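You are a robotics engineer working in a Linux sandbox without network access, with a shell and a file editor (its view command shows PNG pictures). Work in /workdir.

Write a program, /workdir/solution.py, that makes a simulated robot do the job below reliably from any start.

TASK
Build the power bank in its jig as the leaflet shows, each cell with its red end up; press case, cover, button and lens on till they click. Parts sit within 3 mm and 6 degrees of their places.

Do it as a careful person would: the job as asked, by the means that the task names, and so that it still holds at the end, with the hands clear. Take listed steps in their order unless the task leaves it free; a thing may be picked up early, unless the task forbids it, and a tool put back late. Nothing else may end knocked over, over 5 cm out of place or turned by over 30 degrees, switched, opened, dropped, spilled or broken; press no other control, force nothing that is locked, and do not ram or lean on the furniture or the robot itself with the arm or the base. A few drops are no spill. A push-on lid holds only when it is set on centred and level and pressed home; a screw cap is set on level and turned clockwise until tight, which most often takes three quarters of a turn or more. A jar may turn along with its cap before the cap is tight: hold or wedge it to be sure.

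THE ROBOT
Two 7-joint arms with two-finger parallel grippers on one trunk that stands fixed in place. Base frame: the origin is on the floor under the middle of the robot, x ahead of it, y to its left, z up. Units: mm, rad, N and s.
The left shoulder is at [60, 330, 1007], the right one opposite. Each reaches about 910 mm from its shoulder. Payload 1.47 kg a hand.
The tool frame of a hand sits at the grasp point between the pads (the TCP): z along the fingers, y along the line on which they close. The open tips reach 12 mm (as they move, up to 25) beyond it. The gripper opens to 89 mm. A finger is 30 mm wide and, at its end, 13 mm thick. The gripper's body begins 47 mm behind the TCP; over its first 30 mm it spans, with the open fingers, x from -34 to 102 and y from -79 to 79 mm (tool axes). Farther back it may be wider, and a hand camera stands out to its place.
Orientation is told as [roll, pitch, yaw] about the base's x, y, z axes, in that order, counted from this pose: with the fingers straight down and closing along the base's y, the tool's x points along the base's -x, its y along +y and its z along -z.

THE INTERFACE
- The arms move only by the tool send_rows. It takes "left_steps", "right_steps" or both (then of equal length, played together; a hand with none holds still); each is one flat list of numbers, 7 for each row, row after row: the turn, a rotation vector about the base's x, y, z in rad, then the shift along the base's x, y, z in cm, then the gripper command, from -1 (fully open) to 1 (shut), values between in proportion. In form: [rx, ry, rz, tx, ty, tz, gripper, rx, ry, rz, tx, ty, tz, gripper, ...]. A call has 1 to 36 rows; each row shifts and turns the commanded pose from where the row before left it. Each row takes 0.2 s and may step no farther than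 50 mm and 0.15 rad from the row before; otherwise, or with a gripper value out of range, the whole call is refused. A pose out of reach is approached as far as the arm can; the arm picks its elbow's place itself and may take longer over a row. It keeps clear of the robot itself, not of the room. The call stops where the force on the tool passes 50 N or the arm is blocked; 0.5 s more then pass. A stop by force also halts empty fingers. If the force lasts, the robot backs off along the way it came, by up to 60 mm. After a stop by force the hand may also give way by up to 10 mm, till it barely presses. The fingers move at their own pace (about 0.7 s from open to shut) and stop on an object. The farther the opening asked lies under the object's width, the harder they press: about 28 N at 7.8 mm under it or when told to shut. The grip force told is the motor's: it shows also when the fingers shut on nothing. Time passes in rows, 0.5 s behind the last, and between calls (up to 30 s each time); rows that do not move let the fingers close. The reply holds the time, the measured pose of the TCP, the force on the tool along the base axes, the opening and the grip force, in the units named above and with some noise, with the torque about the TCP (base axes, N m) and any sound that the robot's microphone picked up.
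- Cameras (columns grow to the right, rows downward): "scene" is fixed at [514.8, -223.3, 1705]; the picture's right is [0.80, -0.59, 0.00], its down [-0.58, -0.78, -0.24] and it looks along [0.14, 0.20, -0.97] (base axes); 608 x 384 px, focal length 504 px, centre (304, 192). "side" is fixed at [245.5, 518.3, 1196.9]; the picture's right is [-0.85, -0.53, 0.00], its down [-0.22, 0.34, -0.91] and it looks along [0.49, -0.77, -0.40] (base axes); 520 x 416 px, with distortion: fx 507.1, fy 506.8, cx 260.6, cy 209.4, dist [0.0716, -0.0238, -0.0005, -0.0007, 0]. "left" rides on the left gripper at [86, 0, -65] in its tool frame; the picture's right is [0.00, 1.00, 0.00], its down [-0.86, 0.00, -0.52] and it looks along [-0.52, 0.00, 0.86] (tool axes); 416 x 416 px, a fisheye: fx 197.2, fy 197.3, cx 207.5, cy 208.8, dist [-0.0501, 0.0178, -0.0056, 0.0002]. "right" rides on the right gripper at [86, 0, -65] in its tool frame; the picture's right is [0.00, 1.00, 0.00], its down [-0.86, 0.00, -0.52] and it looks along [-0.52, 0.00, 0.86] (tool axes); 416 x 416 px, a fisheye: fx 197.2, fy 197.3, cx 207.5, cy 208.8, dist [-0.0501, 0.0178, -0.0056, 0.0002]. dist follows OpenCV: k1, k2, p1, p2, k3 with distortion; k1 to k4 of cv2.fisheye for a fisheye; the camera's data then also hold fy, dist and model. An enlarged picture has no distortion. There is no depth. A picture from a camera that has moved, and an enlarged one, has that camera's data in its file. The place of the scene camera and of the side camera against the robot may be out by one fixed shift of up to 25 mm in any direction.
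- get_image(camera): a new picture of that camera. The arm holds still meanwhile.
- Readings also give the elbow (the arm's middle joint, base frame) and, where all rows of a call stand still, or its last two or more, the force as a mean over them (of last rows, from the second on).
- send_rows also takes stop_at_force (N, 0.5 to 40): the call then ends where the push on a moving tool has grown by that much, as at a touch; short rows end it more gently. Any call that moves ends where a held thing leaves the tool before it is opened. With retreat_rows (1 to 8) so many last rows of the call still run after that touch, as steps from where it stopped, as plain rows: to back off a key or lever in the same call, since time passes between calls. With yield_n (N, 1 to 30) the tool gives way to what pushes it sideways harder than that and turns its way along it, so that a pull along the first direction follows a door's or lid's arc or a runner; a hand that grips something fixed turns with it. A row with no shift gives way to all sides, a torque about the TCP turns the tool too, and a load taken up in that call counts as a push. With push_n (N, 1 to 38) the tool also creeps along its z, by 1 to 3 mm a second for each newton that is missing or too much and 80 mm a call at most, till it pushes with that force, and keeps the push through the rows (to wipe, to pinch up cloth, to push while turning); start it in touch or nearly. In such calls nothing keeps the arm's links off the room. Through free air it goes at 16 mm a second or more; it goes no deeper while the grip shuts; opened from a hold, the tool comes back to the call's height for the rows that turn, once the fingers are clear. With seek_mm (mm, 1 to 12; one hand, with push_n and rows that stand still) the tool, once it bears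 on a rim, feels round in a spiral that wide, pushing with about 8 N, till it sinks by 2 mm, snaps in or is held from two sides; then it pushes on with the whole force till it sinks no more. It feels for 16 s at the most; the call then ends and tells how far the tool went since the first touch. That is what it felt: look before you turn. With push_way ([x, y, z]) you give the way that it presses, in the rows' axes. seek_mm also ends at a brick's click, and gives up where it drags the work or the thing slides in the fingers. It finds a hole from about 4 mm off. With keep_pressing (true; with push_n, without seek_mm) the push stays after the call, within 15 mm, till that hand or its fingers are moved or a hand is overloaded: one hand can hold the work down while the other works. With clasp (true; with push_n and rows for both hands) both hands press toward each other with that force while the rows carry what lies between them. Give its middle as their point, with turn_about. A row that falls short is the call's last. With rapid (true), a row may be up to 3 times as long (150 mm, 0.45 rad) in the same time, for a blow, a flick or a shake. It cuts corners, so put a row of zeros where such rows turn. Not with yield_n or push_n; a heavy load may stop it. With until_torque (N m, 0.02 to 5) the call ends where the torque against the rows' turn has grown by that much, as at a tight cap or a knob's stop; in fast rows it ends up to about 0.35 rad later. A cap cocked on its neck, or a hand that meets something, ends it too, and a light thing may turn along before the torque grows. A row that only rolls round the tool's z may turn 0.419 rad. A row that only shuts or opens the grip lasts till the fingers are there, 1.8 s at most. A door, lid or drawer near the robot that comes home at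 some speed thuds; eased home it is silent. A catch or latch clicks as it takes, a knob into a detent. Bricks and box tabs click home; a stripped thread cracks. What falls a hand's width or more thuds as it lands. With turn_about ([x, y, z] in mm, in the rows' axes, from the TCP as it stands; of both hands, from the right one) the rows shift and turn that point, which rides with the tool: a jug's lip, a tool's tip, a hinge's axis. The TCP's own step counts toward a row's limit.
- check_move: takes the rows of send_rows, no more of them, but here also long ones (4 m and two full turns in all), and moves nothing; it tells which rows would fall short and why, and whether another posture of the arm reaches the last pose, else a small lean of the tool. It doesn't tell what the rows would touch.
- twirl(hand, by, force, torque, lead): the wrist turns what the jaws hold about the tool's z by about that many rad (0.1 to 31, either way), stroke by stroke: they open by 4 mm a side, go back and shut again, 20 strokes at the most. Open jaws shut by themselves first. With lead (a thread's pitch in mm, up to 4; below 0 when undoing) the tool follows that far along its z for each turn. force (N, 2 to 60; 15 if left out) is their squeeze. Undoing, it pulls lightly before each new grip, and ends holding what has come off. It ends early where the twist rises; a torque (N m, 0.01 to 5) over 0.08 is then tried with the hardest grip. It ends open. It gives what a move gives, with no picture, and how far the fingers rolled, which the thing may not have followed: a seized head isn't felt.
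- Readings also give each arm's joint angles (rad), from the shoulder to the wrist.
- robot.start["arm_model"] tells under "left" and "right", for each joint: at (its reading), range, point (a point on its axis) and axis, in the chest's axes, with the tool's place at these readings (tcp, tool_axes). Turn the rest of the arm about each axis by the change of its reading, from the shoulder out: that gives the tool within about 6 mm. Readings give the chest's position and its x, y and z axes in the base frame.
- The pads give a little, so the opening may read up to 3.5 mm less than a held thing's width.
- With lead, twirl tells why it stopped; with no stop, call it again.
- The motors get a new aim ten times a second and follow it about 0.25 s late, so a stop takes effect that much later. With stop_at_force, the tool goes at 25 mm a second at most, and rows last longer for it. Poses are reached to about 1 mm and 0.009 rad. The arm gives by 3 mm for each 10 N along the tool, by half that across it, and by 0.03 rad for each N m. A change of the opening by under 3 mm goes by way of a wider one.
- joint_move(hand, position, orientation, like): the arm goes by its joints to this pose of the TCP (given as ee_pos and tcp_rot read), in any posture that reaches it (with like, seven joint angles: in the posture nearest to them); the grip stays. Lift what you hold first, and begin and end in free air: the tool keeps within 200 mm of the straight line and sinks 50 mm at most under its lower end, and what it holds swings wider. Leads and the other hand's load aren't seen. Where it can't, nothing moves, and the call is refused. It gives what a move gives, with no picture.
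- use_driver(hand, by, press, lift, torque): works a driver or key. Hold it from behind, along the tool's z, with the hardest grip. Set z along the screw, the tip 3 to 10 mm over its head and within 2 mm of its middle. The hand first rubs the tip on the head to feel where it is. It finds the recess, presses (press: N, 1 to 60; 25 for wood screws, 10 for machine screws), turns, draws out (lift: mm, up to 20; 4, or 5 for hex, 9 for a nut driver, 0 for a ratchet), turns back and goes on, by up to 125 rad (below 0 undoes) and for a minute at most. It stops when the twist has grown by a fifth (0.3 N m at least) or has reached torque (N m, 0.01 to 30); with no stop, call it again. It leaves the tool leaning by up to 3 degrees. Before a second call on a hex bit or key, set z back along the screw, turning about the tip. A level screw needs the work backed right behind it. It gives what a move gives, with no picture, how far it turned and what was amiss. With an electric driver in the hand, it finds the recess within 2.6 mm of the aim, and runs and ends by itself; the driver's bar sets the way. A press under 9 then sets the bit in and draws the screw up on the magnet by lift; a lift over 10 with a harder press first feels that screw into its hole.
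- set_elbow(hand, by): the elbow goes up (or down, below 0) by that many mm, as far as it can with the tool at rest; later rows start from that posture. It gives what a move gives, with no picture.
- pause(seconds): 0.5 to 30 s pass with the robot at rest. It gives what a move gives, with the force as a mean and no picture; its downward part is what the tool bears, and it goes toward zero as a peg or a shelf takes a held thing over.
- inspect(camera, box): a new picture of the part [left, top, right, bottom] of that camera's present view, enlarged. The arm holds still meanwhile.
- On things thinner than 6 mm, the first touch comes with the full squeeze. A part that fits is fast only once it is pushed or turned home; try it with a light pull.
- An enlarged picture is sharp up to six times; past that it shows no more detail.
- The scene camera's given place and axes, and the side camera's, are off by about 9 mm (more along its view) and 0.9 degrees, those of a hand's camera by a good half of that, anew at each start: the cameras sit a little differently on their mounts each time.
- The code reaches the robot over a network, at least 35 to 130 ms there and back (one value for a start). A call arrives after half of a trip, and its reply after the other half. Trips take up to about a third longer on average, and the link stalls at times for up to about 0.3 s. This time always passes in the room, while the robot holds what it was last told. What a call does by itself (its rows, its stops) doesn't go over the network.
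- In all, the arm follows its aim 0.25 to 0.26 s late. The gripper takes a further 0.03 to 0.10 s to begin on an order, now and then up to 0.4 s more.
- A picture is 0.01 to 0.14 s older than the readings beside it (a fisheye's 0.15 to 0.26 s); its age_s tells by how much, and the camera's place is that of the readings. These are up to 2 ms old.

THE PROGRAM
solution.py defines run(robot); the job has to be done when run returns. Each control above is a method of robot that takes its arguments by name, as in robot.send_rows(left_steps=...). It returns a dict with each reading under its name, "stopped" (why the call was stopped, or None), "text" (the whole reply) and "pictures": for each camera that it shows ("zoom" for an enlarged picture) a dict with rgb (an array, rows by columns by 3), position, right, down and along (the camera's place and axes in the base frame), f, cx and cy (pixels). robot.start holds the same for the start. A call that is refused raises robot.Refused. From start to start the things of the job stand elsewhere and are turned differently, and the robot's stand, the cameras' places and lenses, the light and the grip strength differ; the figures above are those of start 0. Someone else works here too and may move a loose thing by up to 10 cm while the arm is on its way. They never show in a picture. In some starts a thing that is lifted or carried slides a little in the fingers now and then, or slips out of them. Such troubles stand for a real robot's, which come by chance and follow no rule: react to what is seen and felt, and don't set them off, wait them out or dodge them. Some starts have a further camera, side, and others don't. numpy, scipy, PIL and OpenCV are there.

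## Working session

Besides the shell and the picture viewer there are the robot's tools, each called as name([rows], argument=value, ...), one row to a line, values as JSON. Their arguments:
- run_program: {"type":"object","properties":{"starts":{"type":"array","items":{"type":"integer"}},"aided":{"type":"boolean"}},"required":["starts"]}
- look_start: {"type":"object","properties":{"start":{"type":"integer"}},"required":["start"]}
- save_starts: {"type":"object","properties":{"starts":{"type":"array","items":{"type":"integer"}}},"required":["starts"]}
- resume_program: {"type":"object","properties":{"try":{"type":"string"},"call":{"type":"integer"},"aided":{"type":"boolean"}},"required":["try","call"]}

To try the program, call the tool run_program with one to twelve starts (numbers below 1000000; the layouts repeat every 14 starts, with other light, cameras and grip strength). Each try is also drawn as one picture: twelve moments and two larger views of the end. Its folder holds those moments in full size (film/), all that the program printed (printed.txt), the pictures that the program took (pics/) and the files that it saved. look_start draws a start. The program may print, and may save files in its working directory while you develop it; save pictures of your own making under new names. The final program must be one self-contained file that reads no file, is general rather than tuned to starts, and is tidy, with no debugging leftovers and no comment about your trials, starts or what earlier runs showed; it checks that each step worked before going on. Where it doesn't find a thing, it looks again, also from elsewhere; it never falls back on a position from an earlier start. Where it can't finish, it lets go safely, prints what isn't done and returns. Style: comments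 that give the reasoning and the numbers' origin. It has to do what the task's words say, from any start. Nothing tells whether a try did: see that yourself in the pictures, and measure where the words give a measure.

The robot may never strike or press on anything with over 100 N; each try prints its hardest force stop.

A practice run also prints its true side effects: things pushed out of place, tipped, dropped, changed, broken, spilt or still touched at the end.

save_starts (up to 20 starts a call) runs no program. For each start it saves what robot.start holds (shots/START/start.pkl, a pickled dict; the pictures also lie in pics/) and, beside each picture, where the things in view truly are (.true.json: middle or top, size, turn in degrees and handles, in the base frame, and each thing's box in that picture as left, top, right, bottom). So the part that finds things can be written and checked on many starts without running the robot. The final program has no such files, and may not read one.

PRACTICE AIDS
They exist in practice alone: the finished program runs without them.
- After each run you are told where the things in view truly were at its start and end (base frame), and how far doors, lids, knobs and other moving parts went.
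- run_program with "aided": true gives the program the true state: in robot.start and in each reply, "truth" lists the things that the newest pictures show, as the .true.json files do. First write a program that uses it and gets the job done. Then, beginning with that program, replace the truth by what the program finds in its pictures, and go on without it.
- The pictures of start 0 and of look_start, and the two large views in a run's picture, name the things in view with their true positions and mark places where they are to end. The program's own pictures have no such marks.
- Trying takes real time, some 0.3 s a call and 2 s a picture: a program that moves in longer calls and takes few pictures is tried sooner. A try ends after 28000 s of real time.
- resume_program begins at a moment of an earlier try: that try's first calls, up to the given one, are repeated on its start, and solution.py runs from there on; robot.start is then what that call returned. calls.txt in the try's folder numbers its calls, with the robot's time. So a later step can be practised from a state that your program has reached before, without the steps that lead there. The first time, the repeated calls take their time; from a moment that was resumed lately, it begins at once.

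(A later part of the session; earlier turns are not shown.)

```bash
cd /workdir && cat src/00_head.py src/10_parts.py
```

```text
"""Builds the eight-cell power bank in its jig.

Lengths are in mm and angles in degrees unless a name says otherwise. A pose is a 4x4 matrix.
A part's frame sits in the middle of its top face, x along its length, z up.
"""
import functools
import itertools

import cv2
import numpy as np
from scipy import fft, ndimage
from scipy.optimize import least_squares
from scipy.spatial.transform import Rotation


class Failure(Exception):
    """A step can't be done."""


class Miss(Failure):
    """An attempt went wrong; another may succeed."""


# ------------------------------------------------------------------------------------ geometry

def pose(position=(0, 0, 0), axes=np.eye(3)):
    T = np.eye(4)
    T[:3, :3], T[:3, 3] = axes, position
    return T


def shift(x=0.0, y=0.0, z=0.0):
    return pose((x, y, z))


def turn(axis, degrees):
    return pose(axes=Rotation.from_euler(axis, degrees, degrees=True).as_matrix())


def nudge(six):
    """The pose for three shifts and a rotation vector (rad)."""
    return pose(six[:3], Rotation.from_rotvec(six[3:]).as_matrix())


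def six_of(T):
    return np.r_[T[:3, 3], Rotation.from_matrix(T[:3, :3]).as_rotvec()]


def inverse(T):
    return pose(-T[:3, :3].T @ T[:3, 3], T[:3, :3].T)


def carry(T, points):
    return np.asarray(points) @ T[:3, :3].T + T[:3, 3]


def yaw_of(T):
    return np.degrees(np.arctan2(T[1, 0] - T[0, 1], T[0, 0] + T[1, 1]))


def tilt_of(T):
    return np.degrees(np.arccos(min(1.0, abs(T[2, 2]))))


def level(x, y, z, yaw=0.0):
    return shift(x, y, z) @ turn('z', yaw)


def wrap(degrees, period=360.0):
    return (degrees + period / 2) % period - period / 2


def norm(v, axis=-1):
    return np.linalg.norm(v, axis=axis)


def unit(v):
    return v / np.maximum(np.linalg.norm(v, axis=-1, keepdims=True), 1e-9)


def gap(A, B):
    return norm(A[:3, 3] - B[:3, 3])


def corners(low, high):
    return np.array(list(itertools.product(*zip(low, high))), float)


# --------------------------------------------------------------------------------------- parts
# Sizes and colours are those of the product's parts, measured in enlarged hand-camera pictures.

MAT, METAL, DARK = (178, 125, 125), (225, 220, 205), (62, 60, 55)
PITCH = 21.5
CELL_PLACES = [(x * PITCH, y * PITCH) for y in (0.5, -0.5) for x in (-1.5, -0.5, 0.5, 1.5)]


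class Patch:
    """A rounded rectangle on a part's top face: a mark of that colour, or a hole if it has none.

    z is the height of its edge over the face. Only a sharp patch serves for exact measuring.
    """

    def __init__(self, at, size, corner=None, colour=None, z=0.0, sharp=True):
        self.at, self.half = np.array(at, float), np.ones(2) * size / 2
        self.corner = min(self.half) if corner is None else corner
        self.colour, self.z, self.sharp = colour, z, sharp

    def distance(self, xy):
        q = abs(xy - self.at) - self.half + self.corner
        return norm(np.maximum(q, 0)) + np.minimum(q.max(-1), 0) - self.corner

    def rim(self):
        """Points on the edge, 1.5 mm apart, and the outward normals there."""
        core = self.half - self.corner
        arc = max(1, round(self.corner * np.pi / 2 / 1.2))
        points, normals = [], []
        for quarter in range(4):
            for angle in (quarter + (np.arange(arc) + 0.5) / arc) * np.pi / 2:
                normals.append(np.array([np.cos(angle), np.sin(angle)]))
                points.append(np.sign(normals[-1]) * core + self.corner * normals[-1])
            out = np.array([(1, 0), (0, 1), (-1, 0), (0, -1)][quarter], float)
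            reach = core @ abs(out[::-1])
            for along in np.linspace(-reach, reach, int(reach / 0.75) + 2)[1:-1]:
                normals.append(out)
                points.append(out * self.half + along * out[::-1])
        return np.c_[self.at + points, np.full(len(points), self.z)], np.c_[normals, np.zeros(len(points))]


class Shape:
    """A part as the cameras see it: a block with marks and holes, the same after `period` degrees.

    face: the size of the coloured face, where a rim in the walls' colour lies round it.
    foot: how far under the face the colour ends where a wall faces the camera; None leaves such edges out.
    depth: of its holes. funnel: width and depth of the chamfer round them. rise: how far pins or ports stand over the face.
    """

    def __init__(self, name, size, corner, colour, patches=(), period=180, face=None, foot=None, wall=None,
                 depth=None, rise=0.0, funnel=None):
        self.name, self.size, self.colour, self.period = name, np.array(size, float), colour, period
        self.height, self.patches, self.foot, self.rise, self.funnel = size[2], list(patches), foot, rise, funnel
        self.depth = self.height if depth is None else depth
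        self.wall = 0.75 * np.array(colour) if wall is None else wall
        self.body = Patch((0, 0), size[:2], corner)
        self.outline = self.body if face is None else Patch((0, 0), face)
        points, normals, outer = [], [], []
        for patch in [self.outline] + [p for p in self.patches if p.sharp]:
            rim, out = patch.rim()
            free = np.ones(len(rim), bool)
            for other in self.patches:
                if other is not patch:
                    free &= other.distance(rim[:, :2]) > 0.8
            points.append(rim[free])
            normals.append(out[free] * (1 if patch is self.outline else -1))  # away from the face
            outer += [patch is self.outline] * free.sum()
        self.points, self.normals, self.outer = np.vstack(points), np.vstack(normals), np.array(outer)
        self.face = self.points - 0.9 * self.normals

    def paint(self, xy, slope):
        """The colours met by rays that cross the top plane at xy and run on by `slope` a mm of depth,
        and how far each ray passes outside the part."""
        outside = np.min([self.body.distance(xy + slope * depth)
                          for depth in np.linspace(0, self.height, 2 + int(self.height / 8))], axis=0)
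        on_face = self.outline.distance(xy) < 0
        rgb = np.where(on_face[..., None], self.colour, np.where(outside[..., None] < 0, self.wall, MAT))
        for patch in self.patches:
            inside = patch.distance(xy) < 0
            if patch.colour is None:
                rgb[inside] = 0.7 * np.array(self.wall)
                rgb[inside & (patch.distance(xy + slope * self.depth) < 0)] = 0.55 * np.array(MAT)
            else:
                rgb[inside] = patch.colour
        return rgb, outside


def contacts(diameter):
    strips = [Patch((0, y * PITCH), (3 * PITCH, 4), 0, METAL, sharp=False) for y in (-0.5, 0.5)]
    return strips + [Patch(at, diameter, colour=METAL, z=0.2) for at in CELL_PLACES]


PIN_HOLES = [Patch((x, 0), 4.85) for x in (-PITCH, PITCH)]
PORTS, BUTTON_PLACE, LENS_PLACE = [(-33, -10), (-12, -10)], (12, -10), (33, 0)

BLUE = Shape('blue contact plate', (87.3, 44.3, 1.6), 2.5, (65, 95, 175), contacts(11.8), foot=0.5)
GREY = Shape('grey cell spacer', (87.9, 45.3, 22), 2.5, (160, 155, 145), [Patch(at, 20.9) for at in CELL_PLACES],
             funnel=(1.17, 1.85))
BLACK = Shape('black cell spacer', (88.4, 45.4, 11), 2, DARK, [Patch(at, 10.8) for at in CELL_PLACES], depth=3, rise=9)
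RED = Shape('red contact plate', (85.8, 42.9, 1.6), 2.5, (215, 58, 48), contacts(8.8) + PIN_HOLES, foot=0.2)
YELLOW = Shape('insulating plate', (85.8, 43, 1.6), 2.5, (222, 192, 100), PIN_HOLES, foot=0.2)
BOARD = Shape('power board', (85.8, 43, 1.6), 2.5, (50, 115, 60), period=360, foot=0.2, rise=7.5, patches=PIN_HOLES + [
    *(Patch(at, (14, 7), 0, (200, 200, 210), sharp=False) for at in PORTS),
    Patch(LENS_PLACE, 6, colour=METAL, sharp=False),
    *(Patch(at, size, 0, DARK, sharp=False)
      for at, size in (((-31, 12), 10), ((-9, 11), 10), ((9, 11), (7, 9)), (BUTTON_PLACE, 6)))])
CASE = Shape('orange case', (95.7, 52.8, 74), 4.5, (225, 95, 35), [Patch((0, 0), (89.5, 46.5), 1.5)], wall=(200, 72, 22))
COVER = Shape('top cover', (95.9, 52.7, 6), 4.5, DARK, period=360, depth=2, patches=[
    *(Patch((x, y - 0.3), (14.5, 7.6), 0.5) for x, y in PORTS), Patch(BUTTON_PLACE, 8.7), Patch(LENS_PLACE, 12.7),
    Patch((-12, 11), (56, 6), 0, (125, 122, 112), sharp=False)])
CELL = Shape('cell', (18.3, 18.3, 0), None, (225, 70, 55), [Patch((0, 0), 7.6, colour=METAL)], period=1,
             face=14.36, foot=0, wall=(25, 130, 110))
BUTTON = Shape('button', (12.6, 12.6, 5), None, (240, 228, 210), period=1, foot=4.8)
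LENS = Shape('lens', (18, 18, 0), None, (245, 228, 175), period=1, face=14.5, foot=0, wall=(200, 190, 175))
JIG = Shape('jig', (123.5, 80.5, 8), 6, (185, 135, 80), foot=8.5, patches=[
    Patch((0, 0), (104, 60), 2, DARK, sharp=False), *(Patch((x, 0), 6.5, colour=METAL, z=0.2) for x in (-56, 56))])
COLLAR = Shape('cell holder', (38, 38, 18), 10, DARK)
BRACKETS = Shape('jig brackets', (109, 66, 20), 0, DARK)

# How high each top lies over the mat at the start. Plates lie on 7 mm ribs, on the mat, or askew on both.
LIES = {JIG: 8.0, BLUE: 7.0, GREY: 22.0, CELL: 68.5, BLACK: 11.0, RED: 7.0, YELLOW: 7.0, BOARD: 5.0, CASE: 73.8,
        COVER: 6.0, BUTTON: 7.5, LENS: 8.3}
PLATES = (BLUE, RED, YELLOW, BOARD)
```

```bash
cd /workdir && cat src/20_vision.py
```

```text
# -------------------------------------------------------------------------------------- vision

def tones(rgb):
    """Two colour ratios and the brightness, as logarithms: a shadow changes only the last.
    The 15 counts keep the grain of black pixels out of the ratios."""
    log = np.log(np.asarray(rgb, np.float32) + 15)
    return np.stack([log[..., 0] - log[..., 1], log[..., 2] - log[..., 1], log.mean(-1)], -1)


def likeness(tone, wanted, spread, light):
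    """1 for the wanted tone, falling off with `spread` in colour and `light` in brightness.
    Strong colours pale in a shadow, so they get more room."""
    spread = spread * (1 + 1.2 * norm(wanted[:2]))
    off = (tone - wanted) / (spread, spread, light)
    return np.exp(-0.5 * (off ** 2).sum(-1))


class View:
    """An undistorted picture, its camera's pose, and the gripper that may hide a part of it."""

    def __init__(self, picture, tool=None, opening=0.0):
        u, _, vt = np.linalg.svd(np.c_[picture['right'], picture['down'], picture['along']])
        self.camera = pose(picture['position'], u @ vt)
        self.rgb = picture['rgb'].astype(np.float32)
        self.f, self.centre = picture['f'], np.array([picture['cx'], picture['cy']])
        self.tool, self.opening, self.gains = tool, opening, np.ones(3, np.float32)

    def project(self, points):
        local = carry(inverse(self.camera), points)
        return local[..., :2] / np.maximum(local[..., 2:], 1.0) * self.f + self.centre

    def on_plane(self, pixels, z):
        rays = np.c_[(np.reshape(pixels, (-1, 2)) - self.centre) / self.f, np.ones(np.size(pixels) // 2)]
        rays = rays @ self.camera[:3, :3].T
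        return self.camera[:3, 3] + rays * (z - self.camera[2, 3]) / rays[:, 2:]

    def colours(self, pixels):
        """The colours at a 2-D array of pixels."""
        return self.gains * cv2.remap(self.rgb, pixels.astype(np.float32), None, cv2.INTER_LINEAR,
                                      borderMode=cv2.BORDER_REPLICATE)

    def sees(self, points):
        pixels = self.project(points)
        seen = ((pixels > 3) & (pixels < np.array(self.rgb.shape[1::-1]) - 4)).all(-1)
        if self.tool is not None:
            eye = carry(inverse(self.tool), self.camera[:3, 3])
            rays = carry(inverse(self.tool), points) - eye + 1e-9
            for low, high in finger_boxes(self.opening):
                a, b = (low - 1.0 - eye) / rays, (high + 1.0 - eye) / rays
                seen &= np.minimum(a, b).max(-1) > np.minimum(np.maximum(a, b).min(-1), 1.0)
        return seen


def grid(half_x, half_y, step):
    nx, ny = int(half_x / step), int(half_y / step)
    return step * np.stack(np.meshgrid(np.arange(-nx, nx + 1), np.arange(-ny, ny + 1), indexing='ij'), -1)


def match(view, shape, centre, reach, step, yaws=None):
    """Compares the picture with the part as it would look on the mat, its top within `reach` of
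    `centre`. Gives the places tried and, for each, the best score (1 at most) and its yaw."""
    margin = 0.0 if shape is CELL else 4.0  # a cell's end is seldom seen against the mat
    aside, above = (centre - view.camera[:3, 3])[:2], view.camera[2, 3] - centre[2]
    radius = norm(shape.size[:2]) / 2
    stamp = grid(*(np.maximum(radius, (radius * above + abs(aside) * shape.height) / (above + shape.height)) + margin), step)
    slope = (stamp + aside) / above
    pad = np.array(stamp.shape[:2]) // 2
    area = grid(*((int(reach / step) + pad + 0.5) * step), step) + centre[:2]
    points = np.dstack([area, np.full(area.shape[:2], centre[2])])
    weights = np.array([1, 1, 0.6], np.float32)  # brightness counts less, as shadows change it
    blur = 0.5 * step * view.f / norm(centre - view.camera[:3, 3])
    sharp, view.rgb = view.rgb, cv2.GaussianBlur(view.rgb, (0, 0), max(blur, 0.3))
    seen = view.sees(points)[..., None].astype(np.float32)
    picture = tones(view.colours(view.project(points))) * weights * seen
    view.rgb = sharp
    size = [fft.next_fast_len(n, True) for n in area.shape[:2]]
    inner = np.array(area.shape[:2]) - 2 * pad

    def spectrum(a):
        return fft.rfft2(a.astype(np.float32), size, axes=(0, 1))

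    def correlate(product):
        return fft.irfft2(product, size, axes=(0, 1))[:inner[0], :inner[1]]

    seen_f, picture_f, power_f = spectrum(seen), spectrum(picture), spectrum((picture ** 2).sum(-1, keepdims=True))
    best, best_yaw = np.full(inner, -1.0), np.zeros(inner)
    for yaw in np.arange(0, shape.period, 7.5) if yaws is None else yaws:
        axes = turn('z', yaw)[:2, :2]
        rgb, outside = shape.paint(stamp @ axes, slope @ axes)
        mask = (outside < margin)[..., None].astype(np.float32)
        model = tones(cv2.GaussianBlur(rgb.astype(np.float32), (0, 0), 0.6)) * weights
        model = (model - (model * mask).sum((0, 1)) / mask.sum()) * mask
        mask_f, model_f = spectrum(mask).conj(), spectrum(model).conj()
        count = np.maximum(correlate(seen_f * mask_f)[..., 0], 1)
        picture_sum, model_sum = correlate(picture_f * mask_f), correlate(seen_f * model_f)
        both = correlate((picture_f * model_f).sum(-1)) - (picture_sum * model_sum).sum(-1) / count
        spread = correlate(power_f * mask_f)[..., 0] - (picture_sum ** 2).sum(-1) / count
        # Unlike a plain correlation, this also asks for the right amount of contrast, and what is
        # out of sight earns nothing.
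        score = 2 * both / (np.maximum(spread, 0) + (model ** 2).sum())
        best_yaw[score > best] = yaw
        best = np.maximum(best, score)
    return points[pad[0]:pad[0] + inner[0], pad[1]:pad[1] + inner[1]], best, best_yaw


def search(view, shape, centre, reach, yaws=None, count=1):
    """The best `count` (score, pose) for the part. A tall part's looks change with its place in the
    picture, so a wide area is taken in tiles, over which its foot shifts by 10 mm at most."""
    centre = np.array(centre, float)
    step = 1.0 if shape.period == 1 else 3.0 if shape is CASE else 2.0
    tiles = int(np.ceil(reach * (shape.height + 1) / (view.camera[2, 3] - centre[2] + shape.height) / 10))
    found = []
    for offset in itertools.product(reach * ((2 * np.arange(tiles) + 1) / tiles - 1), repeat=2):
        points, score, yaw = match(view, shape, centre + (*offset, 0), reach / tiles + step, step, yaws)
        peaks = np.argwhere(score == ndimage.maximum_filter(score, int(10 / step) | 1))
        found += [(score[i, j], level(*points[i, j], yaw[i, j])) for i, j in peaks if score[i, j] > 0.1]
    kept = []
    for score, T in sorted(found, key=lambda item: -item[0]):
        if len(kept) < count and all(gap(T, other) > 12 for _, other in kept):
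            kept.append((score, T))
    return kept


def find_edges(view, shape, T, span):
    """Looks across the part's edges, `span` mm either way, for where its colour ends. Gives the
    model points, the pixels found, the edges' normals in the picture (mm a pixel) and weights."""
    points, normals = shape.points.copy(), shape.normals
    eye = carry(inverse(T), view.camera[:3, 3])
    walled = shape.outer & (((eye - points) * normals).sum(1) > 0)
    points[walled, 2] = -(shape.foot or 0)
    seen = view.sees(carry(T, points + normals)) & view.sees(carry(T, points - normals))
    if shape.foot is None:
        seen &= ~walled
    if seen.sum() < 8:
        return None
    points, normals, walled = points[seen], normals[seen], walled[seen]
    pixels = view.project(carry(T, points))
    along = unit(view.project(carry(T, points + 0.1 * np.cross(normals, (0, 0, 1)))) - pixels)
    across = along[:, ::-1] * (1, -1)
    across *= np.sign(((view.project(carry(T, points + 0.1 * normals)) - pixels) * across).sum(1))[:, None]
    scale = norm(eye - points) / view.f

    # The face's colour in this light, from those of its pixels that may be the part's.
    face = tones(view.colours(view.project(carry(T, shape.face[seen]))[None])[0])
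    own = tones(shape.colour)
    fitting = likeness(face, own, 0.16, 0.9) > 0.3
    if fitting.mean() > 0.15:
        own = np.median(face[fitting], axis=0)

    side = 6  # half pixels on either side of an edge; the pictures blur by about one pixel
    steps = int(span / scale.mean() * 2) + 2 * side
    offsets = np.arange(-steps, steps + 1) / 2
    lines = pixels[:, None] + offsets[:, None] * across[:, None]
    rgb = sum(view.colours(lines + k * along[:, None]) for k in (-1, 0, 1)) / 3
    tone = tones(ndimage.uniform_filter1d(rgb, side - 1, axis=1))
    before, after = np.roll(tone, side // 2 + 1, 1), np.roll(tone, -side // 2 - 1, 1)
    # The jig's wall is much darker than its face, so there only the colour can tell where its foot is.
    shaded = (walled & (shape is JIG))[:, None]
    light = np.where(shaded, 0.12, 0.6)
    contrast = np.hypot(norm((after - before)[..., :2]), light * (after - before)[..., 2])
    response = contrast * np.where(shaded, likeness(before, own, 0.12, 1.5), likeness(before, own, 0.12, 0.5))
    response *= np.exp(-0.5 * (offsets * scale[:, None] / (1.5 * span)) ** 2)
    peak = response[:, 2 * side:-2 * side].argmax(1) + 2 * side
    rows = np.arange(len(points))
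    strength = response[rows, peak]
    for _ in range(2):  # the edge is where the colour is halfway between its two sides
        window = rgb[rows[:, None], peak[:, None] + np.arange(-side, side + 1)]
        first, step = window[:, :2].mean(1), window[:, -2:].mean(1) - window[:, :2].mean(1)
        share = ((window - first[:, None]) * step[:, None]).sum(-1) / ((step ** 2).sum(-1)[:, None] + 1e-6)
        exact = peak + side + 0.5 - np.clip(share, 0, 1).sum(1)
        peak = np.clip(np.round(exact).astype(int), side, 2 * steps - side)
    if shape.funnel:
        # A chamfer shows two edges, either of which may be the stronger; only together are they told apart.
        inner = view.project(carry(T, points + shape.funnel[0] * normals - (0, 0, shape.funnel[1])))
        apart = 2 * np.maximum(((inner - pixels) * across).sum(1), 0)
        fall = -ndimage.gaussian_filter1d(tones(rgb)[..., 2], 1.0, axis=1, order=1)
        second = ndimage.map_coordinates(abs(fall), np.broadcast_arrays(rows[:, None], steps + 2 * offsets + apart[:, None]), order=1)
        both = np.sqrt(np.maximum(fall, 0) * (second + 0.01)) * np.exp(-0.5 * (offsets * scale[:, None] / (1.5 * span)) ** 2)
        peak = both[:, 2 * side:-2 * side].argmax(1) + 2 * side
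        window = both[rows[:, None], peak[:, None] + np.arange(-2, 3)] ** 2 + 1e-12
        hole = ~shape.outer[seen]
        exact[hole] = (peak + window @ np.arange(-2, 3) / window.sum(1))[hole]
        strength[hole] = 6 * both[rows, peak][hole]
    weight = np.clip((strength - 0.05) / 0.12, 0, 1) * np.where(walled, 0.6, 1)
    return points, pixels + (exact - steps)[:, None] / 2 * across, across * scale[:, None], weight


def fit(views, shape, guess, leeway, span=4.0, start=None):
    """Lays the part's edges on those in the pictures. `leeway` tells how far the pose may be from the
    guess: x, y, z (mm) and about x, y, z (degrees), in the part's frame.
    Gives the pose and the share of the edges in sight that were found where it puts them."""
    leeway = np.r_[leeway[:3], np.radians(leeway[3:])]
    six = np.zeros(6) if start is None else six_of(inverse(guess) @ start)
    quality = 0.0
    for width in (span, span, span / 2, max(span / 4, 1.0), 1.0):
        edges = [(view, find_edges(view, shape, guess @ nudge(six), width)) for view in views]
        edges = [(view, *found) for view, found in edges if found]
        if not edges:
            return guess, 0.0
        weight = np.concatenate([edge[4] for edge in edges])

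        def misses(six):
            T = guess @ nudge(six)
            return np.concatenate([((view.project(carry(T, points)) - pixels) * across).sum(1)
                                   for view, points, pixels, across, _ in edges])

        for _ in range(4):
            miss = misses(six)
            slopes = np.stack([(misses(six + 1e-4 * row) - miss) / 1e-4 for row in np.eye(6)], 1)
            # Neighbouring points err alike: a picture counts as 30 readings good to 0.15 mm.
            trust = weight / (1 + (miss / (0.35 * width)) ** 2) ** 2 * 30 * len(edges) / len(miss) / 0.15 ** 2
            six -= np.linalg.solve(slopes.T @ (slopes * trust[:, None]) + np.diag(leeway ** -2.0),
                                   slopes.T @ (trust * miss) + six / leeway ** 2)
        pixel = np.concatenate([norm(edge[3]) for edge in edges])
        quality = np.mean((weight > 0.25) & (abs(misses(six)) < np.maximum(0.5, 0.8 * pixel)))
        quality *= min(1.0, len(weight) / (0.35 * len(shape.points)))
    return guess @ nudge(six), quality
```

```bash
cd /workdir && cat src/25_gripper.py src/30_arm.py
```

```text
# ------------------------------------------------------------------------------------- gripper

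WIDE_OPEN = 88.9


def tip_reach(opening):
    """How far the tips reach beyond the TCP: the fingers swing on 55 mm links (12 mm open, 25 at most)."""
    return np.sqrt(55.0 ** 2 - (opening / 2 - 9) ** 2) - 29.7


def finger_boxes(opening):
    """The fingers as (low, high) corners in the tool's frame: thin tip, thick shank, link."""
    tip, inner = tip_reach(opening), opening / 2
    boxes = []
    for half_width, thick, top, bottom in ((16, 6.3, tip - 8, tip), (16, 13, tip - 45, tip - 8), (12, 31, -50, tip - 42)):
        boxes.append((np.array([-half_width, inner, top]), np.array([half_width, inner + thick, bottom])))
        boxes.append((np.array([-half_width, -inner - thick, top]), np.array([half_width, -inner, bottom])))
    return boxes


def hand_boxes(opening):
    """The fingers, and behind them the knuckles, the body with the wrist, its cable box and the camera."""
    return finger_boxes(opening) + [(np.array(low, float), np.array(high, float)) for low, high in (
        ((-9, -79, -85), (9, 79, -42)), ((-36, -50, -130), (36, 50, -47)), ((-48, -48, -250), (48, 48, -130)),
        ((-58, -18, -125), (-30, 18, -80)), ((30, -18, -105), (108, 18, -60)))]


@functools.lru_cache
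def hand_points(opening):
    """Points 5 mm apart on the edges of the hand's boxes, for finding what it would touch."""
    points = []
    for low, high in hand_boxes(opening):
        for a, b in itertools.combinations(corners(low, high), 2):
            if np.count_nonzero(a - b) == 1:
                points.append(np.linspace(a, b, int(norm(a - b) / 5) + 2))
    return np.vstack(points)


def tool_pose(position, heading, lean=(0, 0, 0)):
    """Fingers down, the camera toward `heading`, then leaned by a level rotation vector (rad)."""
    return shift(*position) @ nudge(np.r_[0, 0, 0, lean]) @ turn('z', heading) @ turn('x', 180)


def lean_toward(azimuth, degrees):
    """The lean that swings the fingers' tips out toward that azimuth."""
    return np.radians(degrees) * np.array([np.sin(np.radians(azimuth)), -np.cos(np.radians(azimuth)), 0])


def lowest(T, opening):
    """The height of the tips' lowest point; their corners are rounded by 3 mm."""
    tips = np.vstack([corners(*box) for box in finger_boxes(opening)[:2]])
    return carry(T, tips)[:, 2].min() + 3 * (abs(T[2, 0]) + abs(T[2, 2]) - 1)


class Grip:
    """A way to hold a part: the tool's pose in the part's frame, and the openings that go with it.

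    The pads close on `width` at the place `at`, with the camera toward `heading`. The tool is pitched
    about the line on which they close, and the tips' lowest corner goes `depth` under that place.
    The opening asked is `squeeze` under the width, at about 3 N a mm. `feel`: go down till a touch.
    """

    def __init__(self, heading, pitch, width, depth, squeeze, at=(0, 0, 0), room=5.0, cost=0.0, feel=False, near=16.0):
        self.width, self.depth, self.at, self.feel = width, depth, np.array(at, float), feel
        self.open, self.shut = min(WIDE_OPEN, width + 2 * room), max(0.0, width - squeeze)
        self.cost = cost + abs(pitch)
        # A pitched pad dips in with one corner only; the middle of what dips in belongs on `at`.
        # A round part is touched along one line, which is kept `near` that corner, where the hold is deep.
        angle, side = np.radians(max(abs(pitch), 0.1)), 1 if pitch >= 0 else -1
        corner = depth + 3 * (np.sin(angle) + np.cos(angle) - 1)
        middle = (min(corner / np.tan(angle), 32 * np.cos(angle)) - corner * np.tan(angle)) / 2
        middle = min(middle, near) if pitch else 16.0
        self.pose = (shift(*at) @ level(0, 0, -corner, heading) @ shift(x=-side * middle) @ turn('y', -pitch)
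                     @ turn('x', 180) @ shift(16 * side, 0, -tip_reach(width)))


def grips(headings, *sizes, pitches=range(-45, 46, 5), **details):
    return [Grip(heading, pitch, *sizes, **details) for heading in headings for pitch in pitches]


ACROSS, ALONG, ANY_WAY = (0, 180), (90, -90), range(0, 360, 30)


def plate_grips(headings, width, cost=0):
    """A thin plate gets a light squeeze, as a hard one makes it spring out; and as deep a hold as it allows."""
    return [grip for depth, extra in ((4.5, 0), (3.0, 12), (1.6, 30))
            for grip in grips(headings, width, depth, 3.2, room=3.5, cost=cost + extra)]


# Upright, the hand reaches 724 mm. Beyond that it must pitch outward, and so close along the far parts,
# which lie crosswise. Where a part is too long for that, it is held by something on it.
GRIPS = {
    BLUE: plate_grips(ACROSS, 45),
    GREY: grips(ACROSS, 46, 10, 6),
    CELL: grips(ANY_WAY, 18.3, 9, 7, room=6, near=8, pitches=(0, -6, 6, -12, 12, -20, 20, -30, 30)),
    BLACK: grips(ACROSS, 46, 7, 6) + grips(ALONG, 46.5, 7.5, 5, at=(0, 0, 9), cost=50),  # by its pins
    RED: plate_grips(ALONG, 86) + plate_grips(ACROSS, 43, cost=10),
    YELLOW: plate_grips(ALONG, 86) + plate_grips(ACROSS, 43, cost=10),
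    BOARD: grips(ALONG, 35, 6, 5, at=(-22.5, -10, 7.5), room=4) + plate_grips(ACROSS, 43, cost=30),  # by its ports
    CASE: grips(ACROSS, 53, 18, 8) + [grip for x in (-46.4, 46.4)  # by an end wall
                                      for grip in grips(ALONG, 3.2, 16, 8, at=(x, 0, 0), cost=40)],
    COVER: grips(ACROSS, 53, 2.5, 3.2, room=3.5) + grips(  # by the outer slot and the other end
        ALONG, 73.6, 2.3, 3.2, at=(11.2, -10.3, 0), room=3.5, feel=True, pitches=(-40, -35, -30, 30, 35, 40)),
    BUTTON: grips(ANY_WAY, 12.6, 3.8, 5, room=3.5, near=6),
    LENS: grips(ANY_WAY, 18, 4.6, 5, room=3.5, near=6)}

# ----------------------------------------------------------------------------------------- arm

class Arm:
    """One arm with its gripper and camera."""

    LONGEST = 641.0   # shoulder to wrist; the arm model gives 649 with the elbow straight
    TWIST = 138.0     # the last joint turns 175 degrees either way, and the elbow's swing takes up to 35

    def __init__(self, robot, side):
        self.robot, self.side = robot, side
        self.sign = 1 if side == 'left' else -1
        self.shoulder = np.array(robot.start['chest position']) + (60, 330 * self.sign, 0)
        self.gains, self.clicks = np.ones(3, np.float32), 0
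        self.read(robot.start)
        self.aim, self.doubt, self.grip = self.tool, 0.5, WIDE_OPEN  # doubt: the variance of the aim
        picture = robot.start['pictures'][side]
        self.mount = inverse(self.tool) @ View(picture).camera
        self.lens = np.array([[picture['f'], 0, picture['cx']], [0, picture['fy'], picture['cy']], [0, 0, 1]])
        self.distortion, self.frame = np.array(picture['dist'], float), np.array(picture['rgb'].shape[1::-1])

    def read(self, reply):
        self.reply = reply
        self.clicks += any(sound in str(reply.get('heard')) for sound in ('snap', 'click'))
        axes = Rotation.from_euler('xyz', reply[self.side + '_tcp_rot']).as_matrix() @ np.diag([-1.0, 1, -1])
        self.tool = pose(reply[self.side + '_ee_pos'], axes)
        self.squeeze = reply[self.side + '_finger_force']
        self.opening, self.force = reply[self.side + '_opening'], np.array(reply[self.side + '_force'])

    def azimuth(self, position):
        out = position[:2] - self.shoulder[:2]
        return np.degrees(np.arctan2(out[1], out[0]))

    def bearing(self, T, twist=0.0):
        """Heading and lean of a tool pose. The last joint is in its middle when the camera points away
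        from the shoulder, so headings are counted on from there and never cross the joint's stop."""
        lean = unit(np.cross((0, 0, -1), T[:3, 2])) * np.arccos(np.clip(-T[2, 2], -1, 1))
        camera_side = Rotation.from_rotvec(-lean).apply(T[:3, 0])
        middle = self.azimuth(T[:3, 3]) + twist
        return middle + wrap(np.degrees(np.arctan2(camera_side[1], camera_side[0])) - middle), lean

    def heading(self):
        return self.bearing(self.aim, self.sign * np.degrees(self.reply[self.side + '_joint angles'][6]))[0]

    def stretch(self, T):
        """The wrist's centre lies 247 mm behind the TCP and 76 mm to the shoulder's side (arm model)."""
        back = self.shoulder - T[:3, 3] + 247 * T[:3, 2]
        return norm(back - 76 * unit(back - (back @ T[:3, 2]) * T[:3, 2]))

    def reaches(self, T):
        return self.stretch(T) <= self.LONGEST and abs(self.bearing(T)[0] - self.azimuth(T[:3, 3])) <= self.TWIST

    def within_reach(self, T):
        """The same pose, drawn toward the shoulder as far as need be."""
        for _ in range(3):
            T = shift(*(unit(self.shoulder[:2] - T[:2, 3]) * max(0.0, self.stretch(T) - self.LONGEST - 1))) @ T
        return T

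    def path(self, targets, pace):
        """Poses on straight lines through the targets, `pace` mm and 0.14 rad apart at most."""
        poses, heading, lean = [self.aim], self.heading(), self.bearing(self.aim)[1]
        for target in targets:
            start = poses[-1][:3, 3]
            new_heading, new_lean = self.bearing(target)
            swing = np.radians(abs(new_heading - heading)) + norm(new_lean - lean)
            count = int(np.ceil(max(norm(target[:3, 3] - start) / pace, swing / 0.14, 1e-6)))
            for t in np.arange(1, count + 1) / count:
                poses.append(self.within_reach(tool_pose(
                    start + t * (target[:3, 3] - start), heading + t * (new_heading - heading), lean + t * (new_lean - lean))))
            heading, lean = new_heading, new_lean
        return poses

    def send(self, poses, **options):
        command = float(np.clip(1 - 2 * self.grip / WIDE_OPEN, -1, 1))
        rows = []
        for a, b in zip(poses, poses[1:]):
            rows += [*Rotation.from_matrix(b[:3, :3] @ a[:3, :3].T).as_rotvec(), *(b - a)[:3, 3] / 10, command]
        self.read(self.robot.send_rows(**{self.side + '_steps': [float(v) for v in rows]}, **options))

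    def move(self, *targets, pace=40.0, force=None):
        """Goes through the poses at `pace` mm a row. With `force` it stops at a touch and returns False.

        Rows are steps from the commanded pose, which no reading shows. The tool comes to rest some 1 mm
        from it after a fast move and 0.45 mm after a slow one, so `aim` is a weighted mean of readings."""
        poses = self.path(targets, pace)
        length = sum(gap(a, b) for a, b in zip(poses, poses[1:]))
        poses.append(poses[-1])
        for first in range(0, len(poses) - 1, 36):
            leg = poses[first:first + 37]
            self.send(leg, **({'stop_at_force': force} if force else {}))
            self.aim, stopped = leg[-1], self.reply['stopped'] or ''
            if 'as was asked' in stopped:  # the command stays on its line, as far along as the tool got
                self.rest_on(min(leg, key=lambda T: gap(T, self.tool)), unit((leg[-1] - leg[0])[:3, 3]))
                return False
            if stopped:
                self.aim, self.doubt = self.tool, 0.3
                raise Miss(f'the {self.side} arm {stopped}')
        miss = six_of(inverse(self.aim) @ self.tool)
        if norm(miss[:3]) > 7 or norm(miss[3:]) > 0.05:
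            self.aim, self.doubt = self.tool, 9.0
            raise Miss(f'the {self.side} arm fell short by {norm(miss[:3]):.0f} mm')
        if length > 2.5 and norm(self.force) < 2.5:
            gain = self.doubt / (self.doubt + (0.2 if pace <= 5 and length > 8 else 1.2))
            self.aim, self.doubt = self.aim @ nudge(miss * gain), (1 - gain) * self.doubt + 0.012
        return True

    def rest_on(self, T, way):
        self.aim = shift(*way * (way @ (self.tool - T)[:3, 3])) @ T
        self.doubt = max(self.doubt, 0.3)

    def settle(self, target, tolerance=0.6):
        """Comes to the pose slowly, and works off what is left of the sideways error."""
        self.move(target, pace=3)
        for _ in range(3):
            error = (self.tool - target)[:2, 3]
            if norm(error) < tolerance:
                break
            self.move(shift(*-0.7 * error) @ self.aim)

    def push(self, force, rows=8):
        """Pushes straight down with that force."""
        self.send([self.aim] * (rows + 1), push_n=force, push_way=[0, 0, -1])
        self.rest_on(self.aim, np.array([0, 0, 1.0]))

    def wound_up(self):
        """As the arm works its elbow drifts round, and the first joint with it, toward its stop."""
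        return abs(self.reply[self.side + '_joint angles'][2]) > 0.8

    def unwind(self, T):
        """Goes to the pose by the joints, in the posture with the elbow on top."""
        azimuth = self.azimuth(T[:3, 3])
        like = [-self.sign * np.radians(azimuth), 0.4, 0, 1.7, 0, 1.2, self.sign * np.radians(self.bearing(T)[0] - azimuth)]
        angles = Rotation.from_matrix(T[:3, :3] @ np.diag([-1.0, 1, -1])).as_euler('xyz')
        self.read(self.robot.joint_move(hand=self.side, position=T[:3, 3].tolist(), orientation=angles.tolist(),
                                        like=[float(angle) for angle in like]))
        self.aim, self.doubt = self.tool, 0.5

    def set_opening(self, opening):
        self.grip = opening
        self.send([self.aim] * 2)

    def pause(self, seconds=0.5):
        self.read(self.robot.pause(seconds=seconds))

    def picture(self, points):
        """An enlarged picture that takes in the points."""
        self.pause()  # the picture is up to 0.26 s older than the readings, so the arm must have settled
        local = carry(inverse(self.tool @ self.mount), points)
        flat = np.clip(local[:, :2] / np.maximum(local[:, 2:], 10), -1.5, 1.5)
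        # The picture takes in the undistorted corners of the box, so the box is the one inside them.
        bent = cv2.fisheye.distortPoints(corners(flat.min(0), flat.max(0))[None], self.lens, self.distortion)[0]
        low = np.minimum((bent[:2, 0].max(), bent[::2, 1].max()), self.frame - 50)
        high = np.maximum((bent[2:, 0].min(), bent[1::2, 1].min()), low + 30)
        picture = self.robot.inspect(camera=self.side, box=[float(v) for v in (*low, *high)])['pictures']['zoom']
        view = View(picture, self.tool, self.opening)
        view.camera, view.gains = self.tool @ self.mount, self.gains
        return view

    def calibrate(self, views, tops):
        """Finds the camera's colour cast from the mat, and how it really sits on the hand: only with the
        true mounting do all the pictures agree on where the cells' red ends are. Gives those places."""
        tone = np.median([np.median(t[likeness(t, tones(MAT), 0.08, 0.7) > 0.4], axis=0)
                          for t in (tones(view.rgb[::4, ::4]) for view in views)], axis=0) - tones(MAT)
        self.gains = np.exp(-np.array([tone[0], 0, tone[1]]) + (tone[0] + tone[1]) / 3).astype(np.float32)
        correction = np.zeros(6)
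        for reach in (16, 4):
            seen = []
            for view in views:
                view.gains = self.gains
                for number, top in enumerate(tops):
                    for score, T in search(view, CELL, top, reach):
                        T, quality = fit([view], CELL, T, (3, 3, 2, 0.1, 0.1, 0.1), span=1.5)
                        if score > 0.4 and quality > 0.8:
                            seen.append((view, number, view.project(T[:3, 3]), gap(view.camera, T) / view.f))

            def misses(unknowns):
                for view in views:
                    view.camera = view.tool @ self.mount @ nudge(unknowns[:6])
                places = unknowns[6:].reshape(-1, 3)
                # The weak pull toward the first guess only settles what the pictures leave open.
                return np.concatenate([(view.project(places[number]) - pixel) * scale for view, number, pixel, scale in seen]
                                      + [unknowns[:6] * (0.01, 0.01, 0.01, 3, 3, 3), 0.002 * (places - tops).ravel()])

            unknowns = np.r_[correction, tops.ravel()]
            for robust in (2.0, 0.2):
                unknowns = least_squares(misses, unknowns, x_scale='jac', loss='cauchy', f_scale=robust).x
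            miss = np.median(abs(misses(unknowns)[:2 * len(seen)])) if seen else np.inf
            correction, tops = unknowns[:6], unknowns[6:].reshape(-1, 3)
        print(f'{self.side} camera: {len(seen)} sightings agree to {miss:.2f} mm')
        if len(seen) < 20 or miss > 0.4:
            raise Failure(f'the {self.side} camera could not be calibrated')
        self.mount = self.mount @ nudge(correction)
        return tops
```

```bash
cd /workdir && cat src/40_bench.py
```

```text
# --------------------------------------------------------------------------------------- bench

class Thing:
    """A part and where it was last seen."""

    def __init__(self, shape, T):
        self.shape, self.pose = shape, T

    @property
    def place(self):
        return self.pose[:3, 3]

    def points(self, margin=0.0):
        half = self.shape.size[:2] / 2 + margin
        return carry(self.pose, corners((*-half, -min(self.shape.height, 12)), (*half, self.shape.rise)))

    def distance(self, points):
        """How far the points are from it. The hand comes from above, so it reaches down to the mat."""
        local = carry(inverse(self.pose), points)
        return np.maximum(self.shape.body.distance(local[:, :2]), local[:, 2] - self.shape.rise)


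def leeway(shape):
    """How a part may lie on the bench, for `fit`: only the plates may be askew, or at another height."""
    if shape in PLATES:
        return 6, 6, 5, 15, 8, 10
    return 6, 6, 0.3, 0.2, 0.2, 10 if shape.period > 1 else 0.1


def around(centre, half, height=0.0):
    return np.asarray(centre) + corners((-half, -half, -height), (half, half, 0))


class Bench:
    """Finds the parts and keeps track of them."""

    def __init__(self, robot):
        self.robot = robot
        self.right, self.left = self.arms = Arm(robot, 'right'), Arm(robot, 'left')
        self.mat = 740.0     # a usual bench height, only till the cameras have measured it
        self.middle = None   # of the mat
        self.things = []     # what lies on the mat, or is in the way there
        self.built = []      # the parts in their places
        self.active = None

    # -- getting about

    def use(self, arm):
        """Only one arm is over the bench at a time."""
        if self.active not in (None, arm):
            self.park(self.active)
        self.active = arm
        if arm.wound_up():
            # Such a move may sink by 50 mm, and is done well above everything.
            arm.move(shift(z=70) @ self.over(arm, arm.aim))
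            azimuth = arm.azimuth(self.middle)
            place = np.r_[arm.shoulder[:2] + 520 * unit(self.middle[:2] - arm.shoulder[:2]), self.mat + 210]
            arm.unwind(tool_pose(place, azimuth + np.clip(arm.heading() - azimuth, -100, 100)))

    def park(self, arm):
        place = np.r_[arm.shoulder[:2] + (340, 90 * arm.sign), self.mat + 230]
        self.travel(arm, tool_pose(place, arm.azimuth(place) + np.clip(wrap(arm.heading()), -100, 100)))

    def over(self, arm, T, load=()):
        """The pose raised till the hand and its load pass over everything: nothing on the mat, nor the
        finished power bank, is higher than 100 mm."""
        hand = np.vstack([corners(*box) for box in hand_boxes(arm.grip)] + list(load))
        return shift(z=max(0.0, self.mat + 112 - carry(T, hand)[:, 2].min())) @ T

    def travel(self, arm, target, load=(), pace=40.0):
        arm.move(self.over(arm, arm.aim, load), self.over(arm, target, load), target, pace=pace)

    def viewpoint(self, arm, spot, distance, heading=None, lean=None, aside=0.0):
        """A pose in reach whose camera is about `distance` from the spot and looks down on it as squarely
        as can be, with the hand turned as little as can be from `heading`."""
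        azimuth = arm.azimuth(spot)
        heading = arm.heading() if heading is None else heading
        options = []
        for twist in (wrap(heading - azimuth), *range(-120, 121, 20)):
            for tilt in range(0, 50, 5) if lean is None else (lean,):
                # The camera looks 31 degrees toward the fingers, which hide what lies beyond about 35.
                for angle in np.radians((0, 10, 20)):
                    sight = (86 - distance * np.sin(angle), aside, distance * np.cos(angle) - 65)
                    T = tool_pose(spot, azimuth + twist, lean_toward(azimuth, tilt)) @ shift(*-np.array(sight))
                    T = self.over(arm, T)
                    if abs(arm.bearing(T)[0] - arm.azimuth(T[:3, 3])) <= arm.TWIST:
                        slant = np.degrees(np.arccos(unit((T @ arm.mount)[:3, 3] - spot)[2]))
                        cost = slant + 0.6 * tilt - 1.1 * np.degrees(angle) + 0.4 * abs(azimuth + twist - heading)
                        options.append((cost + 20 * max(0.0, arm.stretch(T) - arm.LONGEST + 3), T))
        return min(options, key=lambda option: option[0])[1]

    def go_and_see(self, arm, points, distance, heading=None, lean=None, aside=0.0):
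        self.use(arm)
        self.travel(arm, self.viewpoint(arm, np.mean(points, axis=0), distance, heading, lean, aside))
        return arm.picture(points)

    # -- the first look round

    def find_mat(self):
        """The pink mat's middle, from the scene camera; good to some 50 mm."""
        view = View(self.robot.start['pictures']['scene'])
        pink = likeness(tones(cv2.blur(view.rgb, (3, 3))), tones(MAT), 0.08, 0.7) > 0.4
        labels, count = ndimage.label(ndimage.binary_closing(ndimage.binary_opening(pink), iterations=4))
        if not count:
            return np.r_[self.right.shoulder[0] + 600, 0, self.mat]
        pixels = np.argwhere(labels == np.bincount(labels.ravel())[1:].argmax() + 1)[:, ::-1]
        return np.percentile(view.on_plane(pixels, self.mat), [2, 98], axis=0).mean(0)

    def find_cells(self, middle):
        best = []
        for step in ((0, 0), (0, -90), (0, 90), (-80, 0), (80, 0)):
            centre = middle + (*step, LIES[CELL])
            view = self.go_and_see(self.right, around(centre, 140), 290, self.right.azimuth(centre) + 90)
            found = [T[:3, 3] for score, T in search(view, CELL, centre, 170, count=8) if score > 0.5]
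            best = max(best, found, key=len)
            if len(best) == 8:
                break
        if len(best) < 4:
            raise Failure('the cells were not found')
        return np.array(best)

    def calibrate(self, arm, tops):
        """Finds how the camera sits on the hand, from the cells' red ends seen with the hand turned and
        leaned in several ways: only the true mounting makes all the pictures agree."""
        centre = tops.mean(0)
        azimuth, side = arm.azimuth(centre), -arm.sign
        points = np.vstack([around(top, 25) for top in tops])
        views = [self.go_and_see(arm, points, distance, azimuth + side * twist, lean, aside) for twist, distance, lean, aside in (
            (115, 170, None, 60), (90, 170, 35, -60), (30, 260, None, 0), (0, 160, 20, 70), (0, 160, 20, -70),
            (-50, 150, None, 0), (-90, 190, 35, 60), (-120, 170, None, -60))]
        return arm.calibrate(views, tops)

    def all(self, shape):
        return [thing for thing in self.things if thing.shape is shape]

    def scan(self, view, shapes, centre, reach):
        """Looks for each of the shapes in one picture and adds what it finds to the things. Parts are
        alike in size, so the best matches get their places first. Gives the shapes not found."""
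        found = [(score, T, shape) for shape in dict.fromkeys(shapes)
                 for score, T in search(view, shape, np.r_[centre[:2], self.mat + LIES[shape]], reach,
                                        count=12 if shape is CELL else 6)]
        missing = list(shapes)
        for score, T, shape in sorted(found, key=lambda item: -item[0]):
            if shape in missing and score > 0.42 and not self.taken(T):
                exact, quality = fit([view], shape, T, leeway(shape), span=4 if shape.period > 1 else 2)
                if score + 0.4 * quality > 0.72:
                    self.things.append(Thing(shape, exact if quality > 0.5 else T))
                    missing.remove(shape)
        return missing

    def taken(self, T):
        """Whether a known part lies at that place."""
        return any(thing.shape in LIES and thing.shape.body.distance(carry(inverse(thing.pose), T[:3, 3])[:2]) < 4
                   for thing in self.things + self.built)

    def survey(self, shapes, near=None):
        """Finds the shapes: first round `near`, then over the whole mat, then quarter by quarter."""
        areas = [] if near is None else [(near, 130, 280, None)]
        areas += [(self.middle, 230, 390, 0)]
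        areas += [(self.middle + (x, y, 0), 130, 280, twist) for twist in (0, 100)
                  for x, y in ((-75, -120), (75, -120), (75, 120), (-75, 120))]
        for centre, reach, distance, twist in areas:
            centre = np.r_[centre[:2], self.mat]
            arm = self.nearer(centre) if reach < 200 else self.right
            heading = None if twist is None else arm.azimuth(centre) + twist
            shapes = self.scan(self.go_and_see(arm, around(centre, reach), distance, heading), shapes, centre, reach)
            if not shapes:
                return
        raise Failure('not found: ' + ', '.join(shape.name for shape in shapes))

    def nearer(self, place):
        return min(self.arms, key=lambda arm: norm(place - arm.shoulder))

    def first_look(self):
        self.middle = self.find_mat()
        self.park(self.left)
        tops = self.calibrate(self.left, self.calibrate(self.right, self.find_cells(self.middle)))
        self.mat = np.median(tops[:, 2]) - LIES[CELL]
        self.things = [Thing(CELL, shift(*top)) for top in tops]
        self.survey([shape for shape in LIES if shape is not CELL] + [CELL] * (8 - len(tops)))
        self.things += [Thing(COLLAR, shift(*cell.place[:2], self.mat + 18)) for cell in self.all(CELL)]
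        self.things.append(Thing(BRACKETS, shift(z=12) @ self.all(JIG)[0].pose))

    # -- close looks

    def measure(self, thing, views, reach=0.0):
        """Takes the thing's pose from the pictures, if they show it about where it was."""
        shape, guess = thing.shape, thing.pose
        if reach:
            yaws = yaw_of(guess) + np.arange(-15, 16, 7.5) if shape.period > 1 else (0,)
            matches = search(views[-1], shape, np.r_[guess[:2, 3], self.mat + LIES[shape]], reach, yaws)
            if not matches or matches[0][0] < 0.35:
                return False
            guess = matches[0][1]
        rest = level(*guess[:2, 3], self.mat + LIES[shape], yaw_of(guess))
        exact, quality = fit(views, shape, rest, leeway(shape), span=4 if shape.period > 1 else 2, start=guess)
        if quality > 0.5:
            thing.pose = exact
        return quality > 0.5

    def locate(self, thing, arm=None):
        """Measures a loose part from above; if it has gone, finds it again. Gives the picture."""
        for attempt in range(4):
            eye = arm or self.nearer(thing.place)
            heading = None if attempt % 2 == 0 else eye.azimuth(thing.place) + 70 * np.sign(eye.azimuth(thing.place) - eye.heading())
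            view = self.go_and_see(eye, thing.points(14), 170, heading)
            if self.measure(thing, [view], reach=12):
                return view
            self.refind(thing)
        raise Failure(f'the {thing.shape.name} could not be measured')

    def refind(self, thing):
        self.things.remove(thing)
        self.survey([thing.shape], thing.place)
        thing.pose = self.things.pop().pose
        self.things.append(thing)

    def clearance(self, T, opening, things):
        """How near the hand at that pose comes to the things, or its body to the mat."""
        points = carry(T, hand_points(round(opening)))
        body = points[hand_points(round(opening))[:, 2] < -20, 2].min() - self.mat - 8
        points = points[points[:, 2] < self.mat + 115]
        return min([body] + [thing.distance(points).min() for thing in things if len(points)])
```

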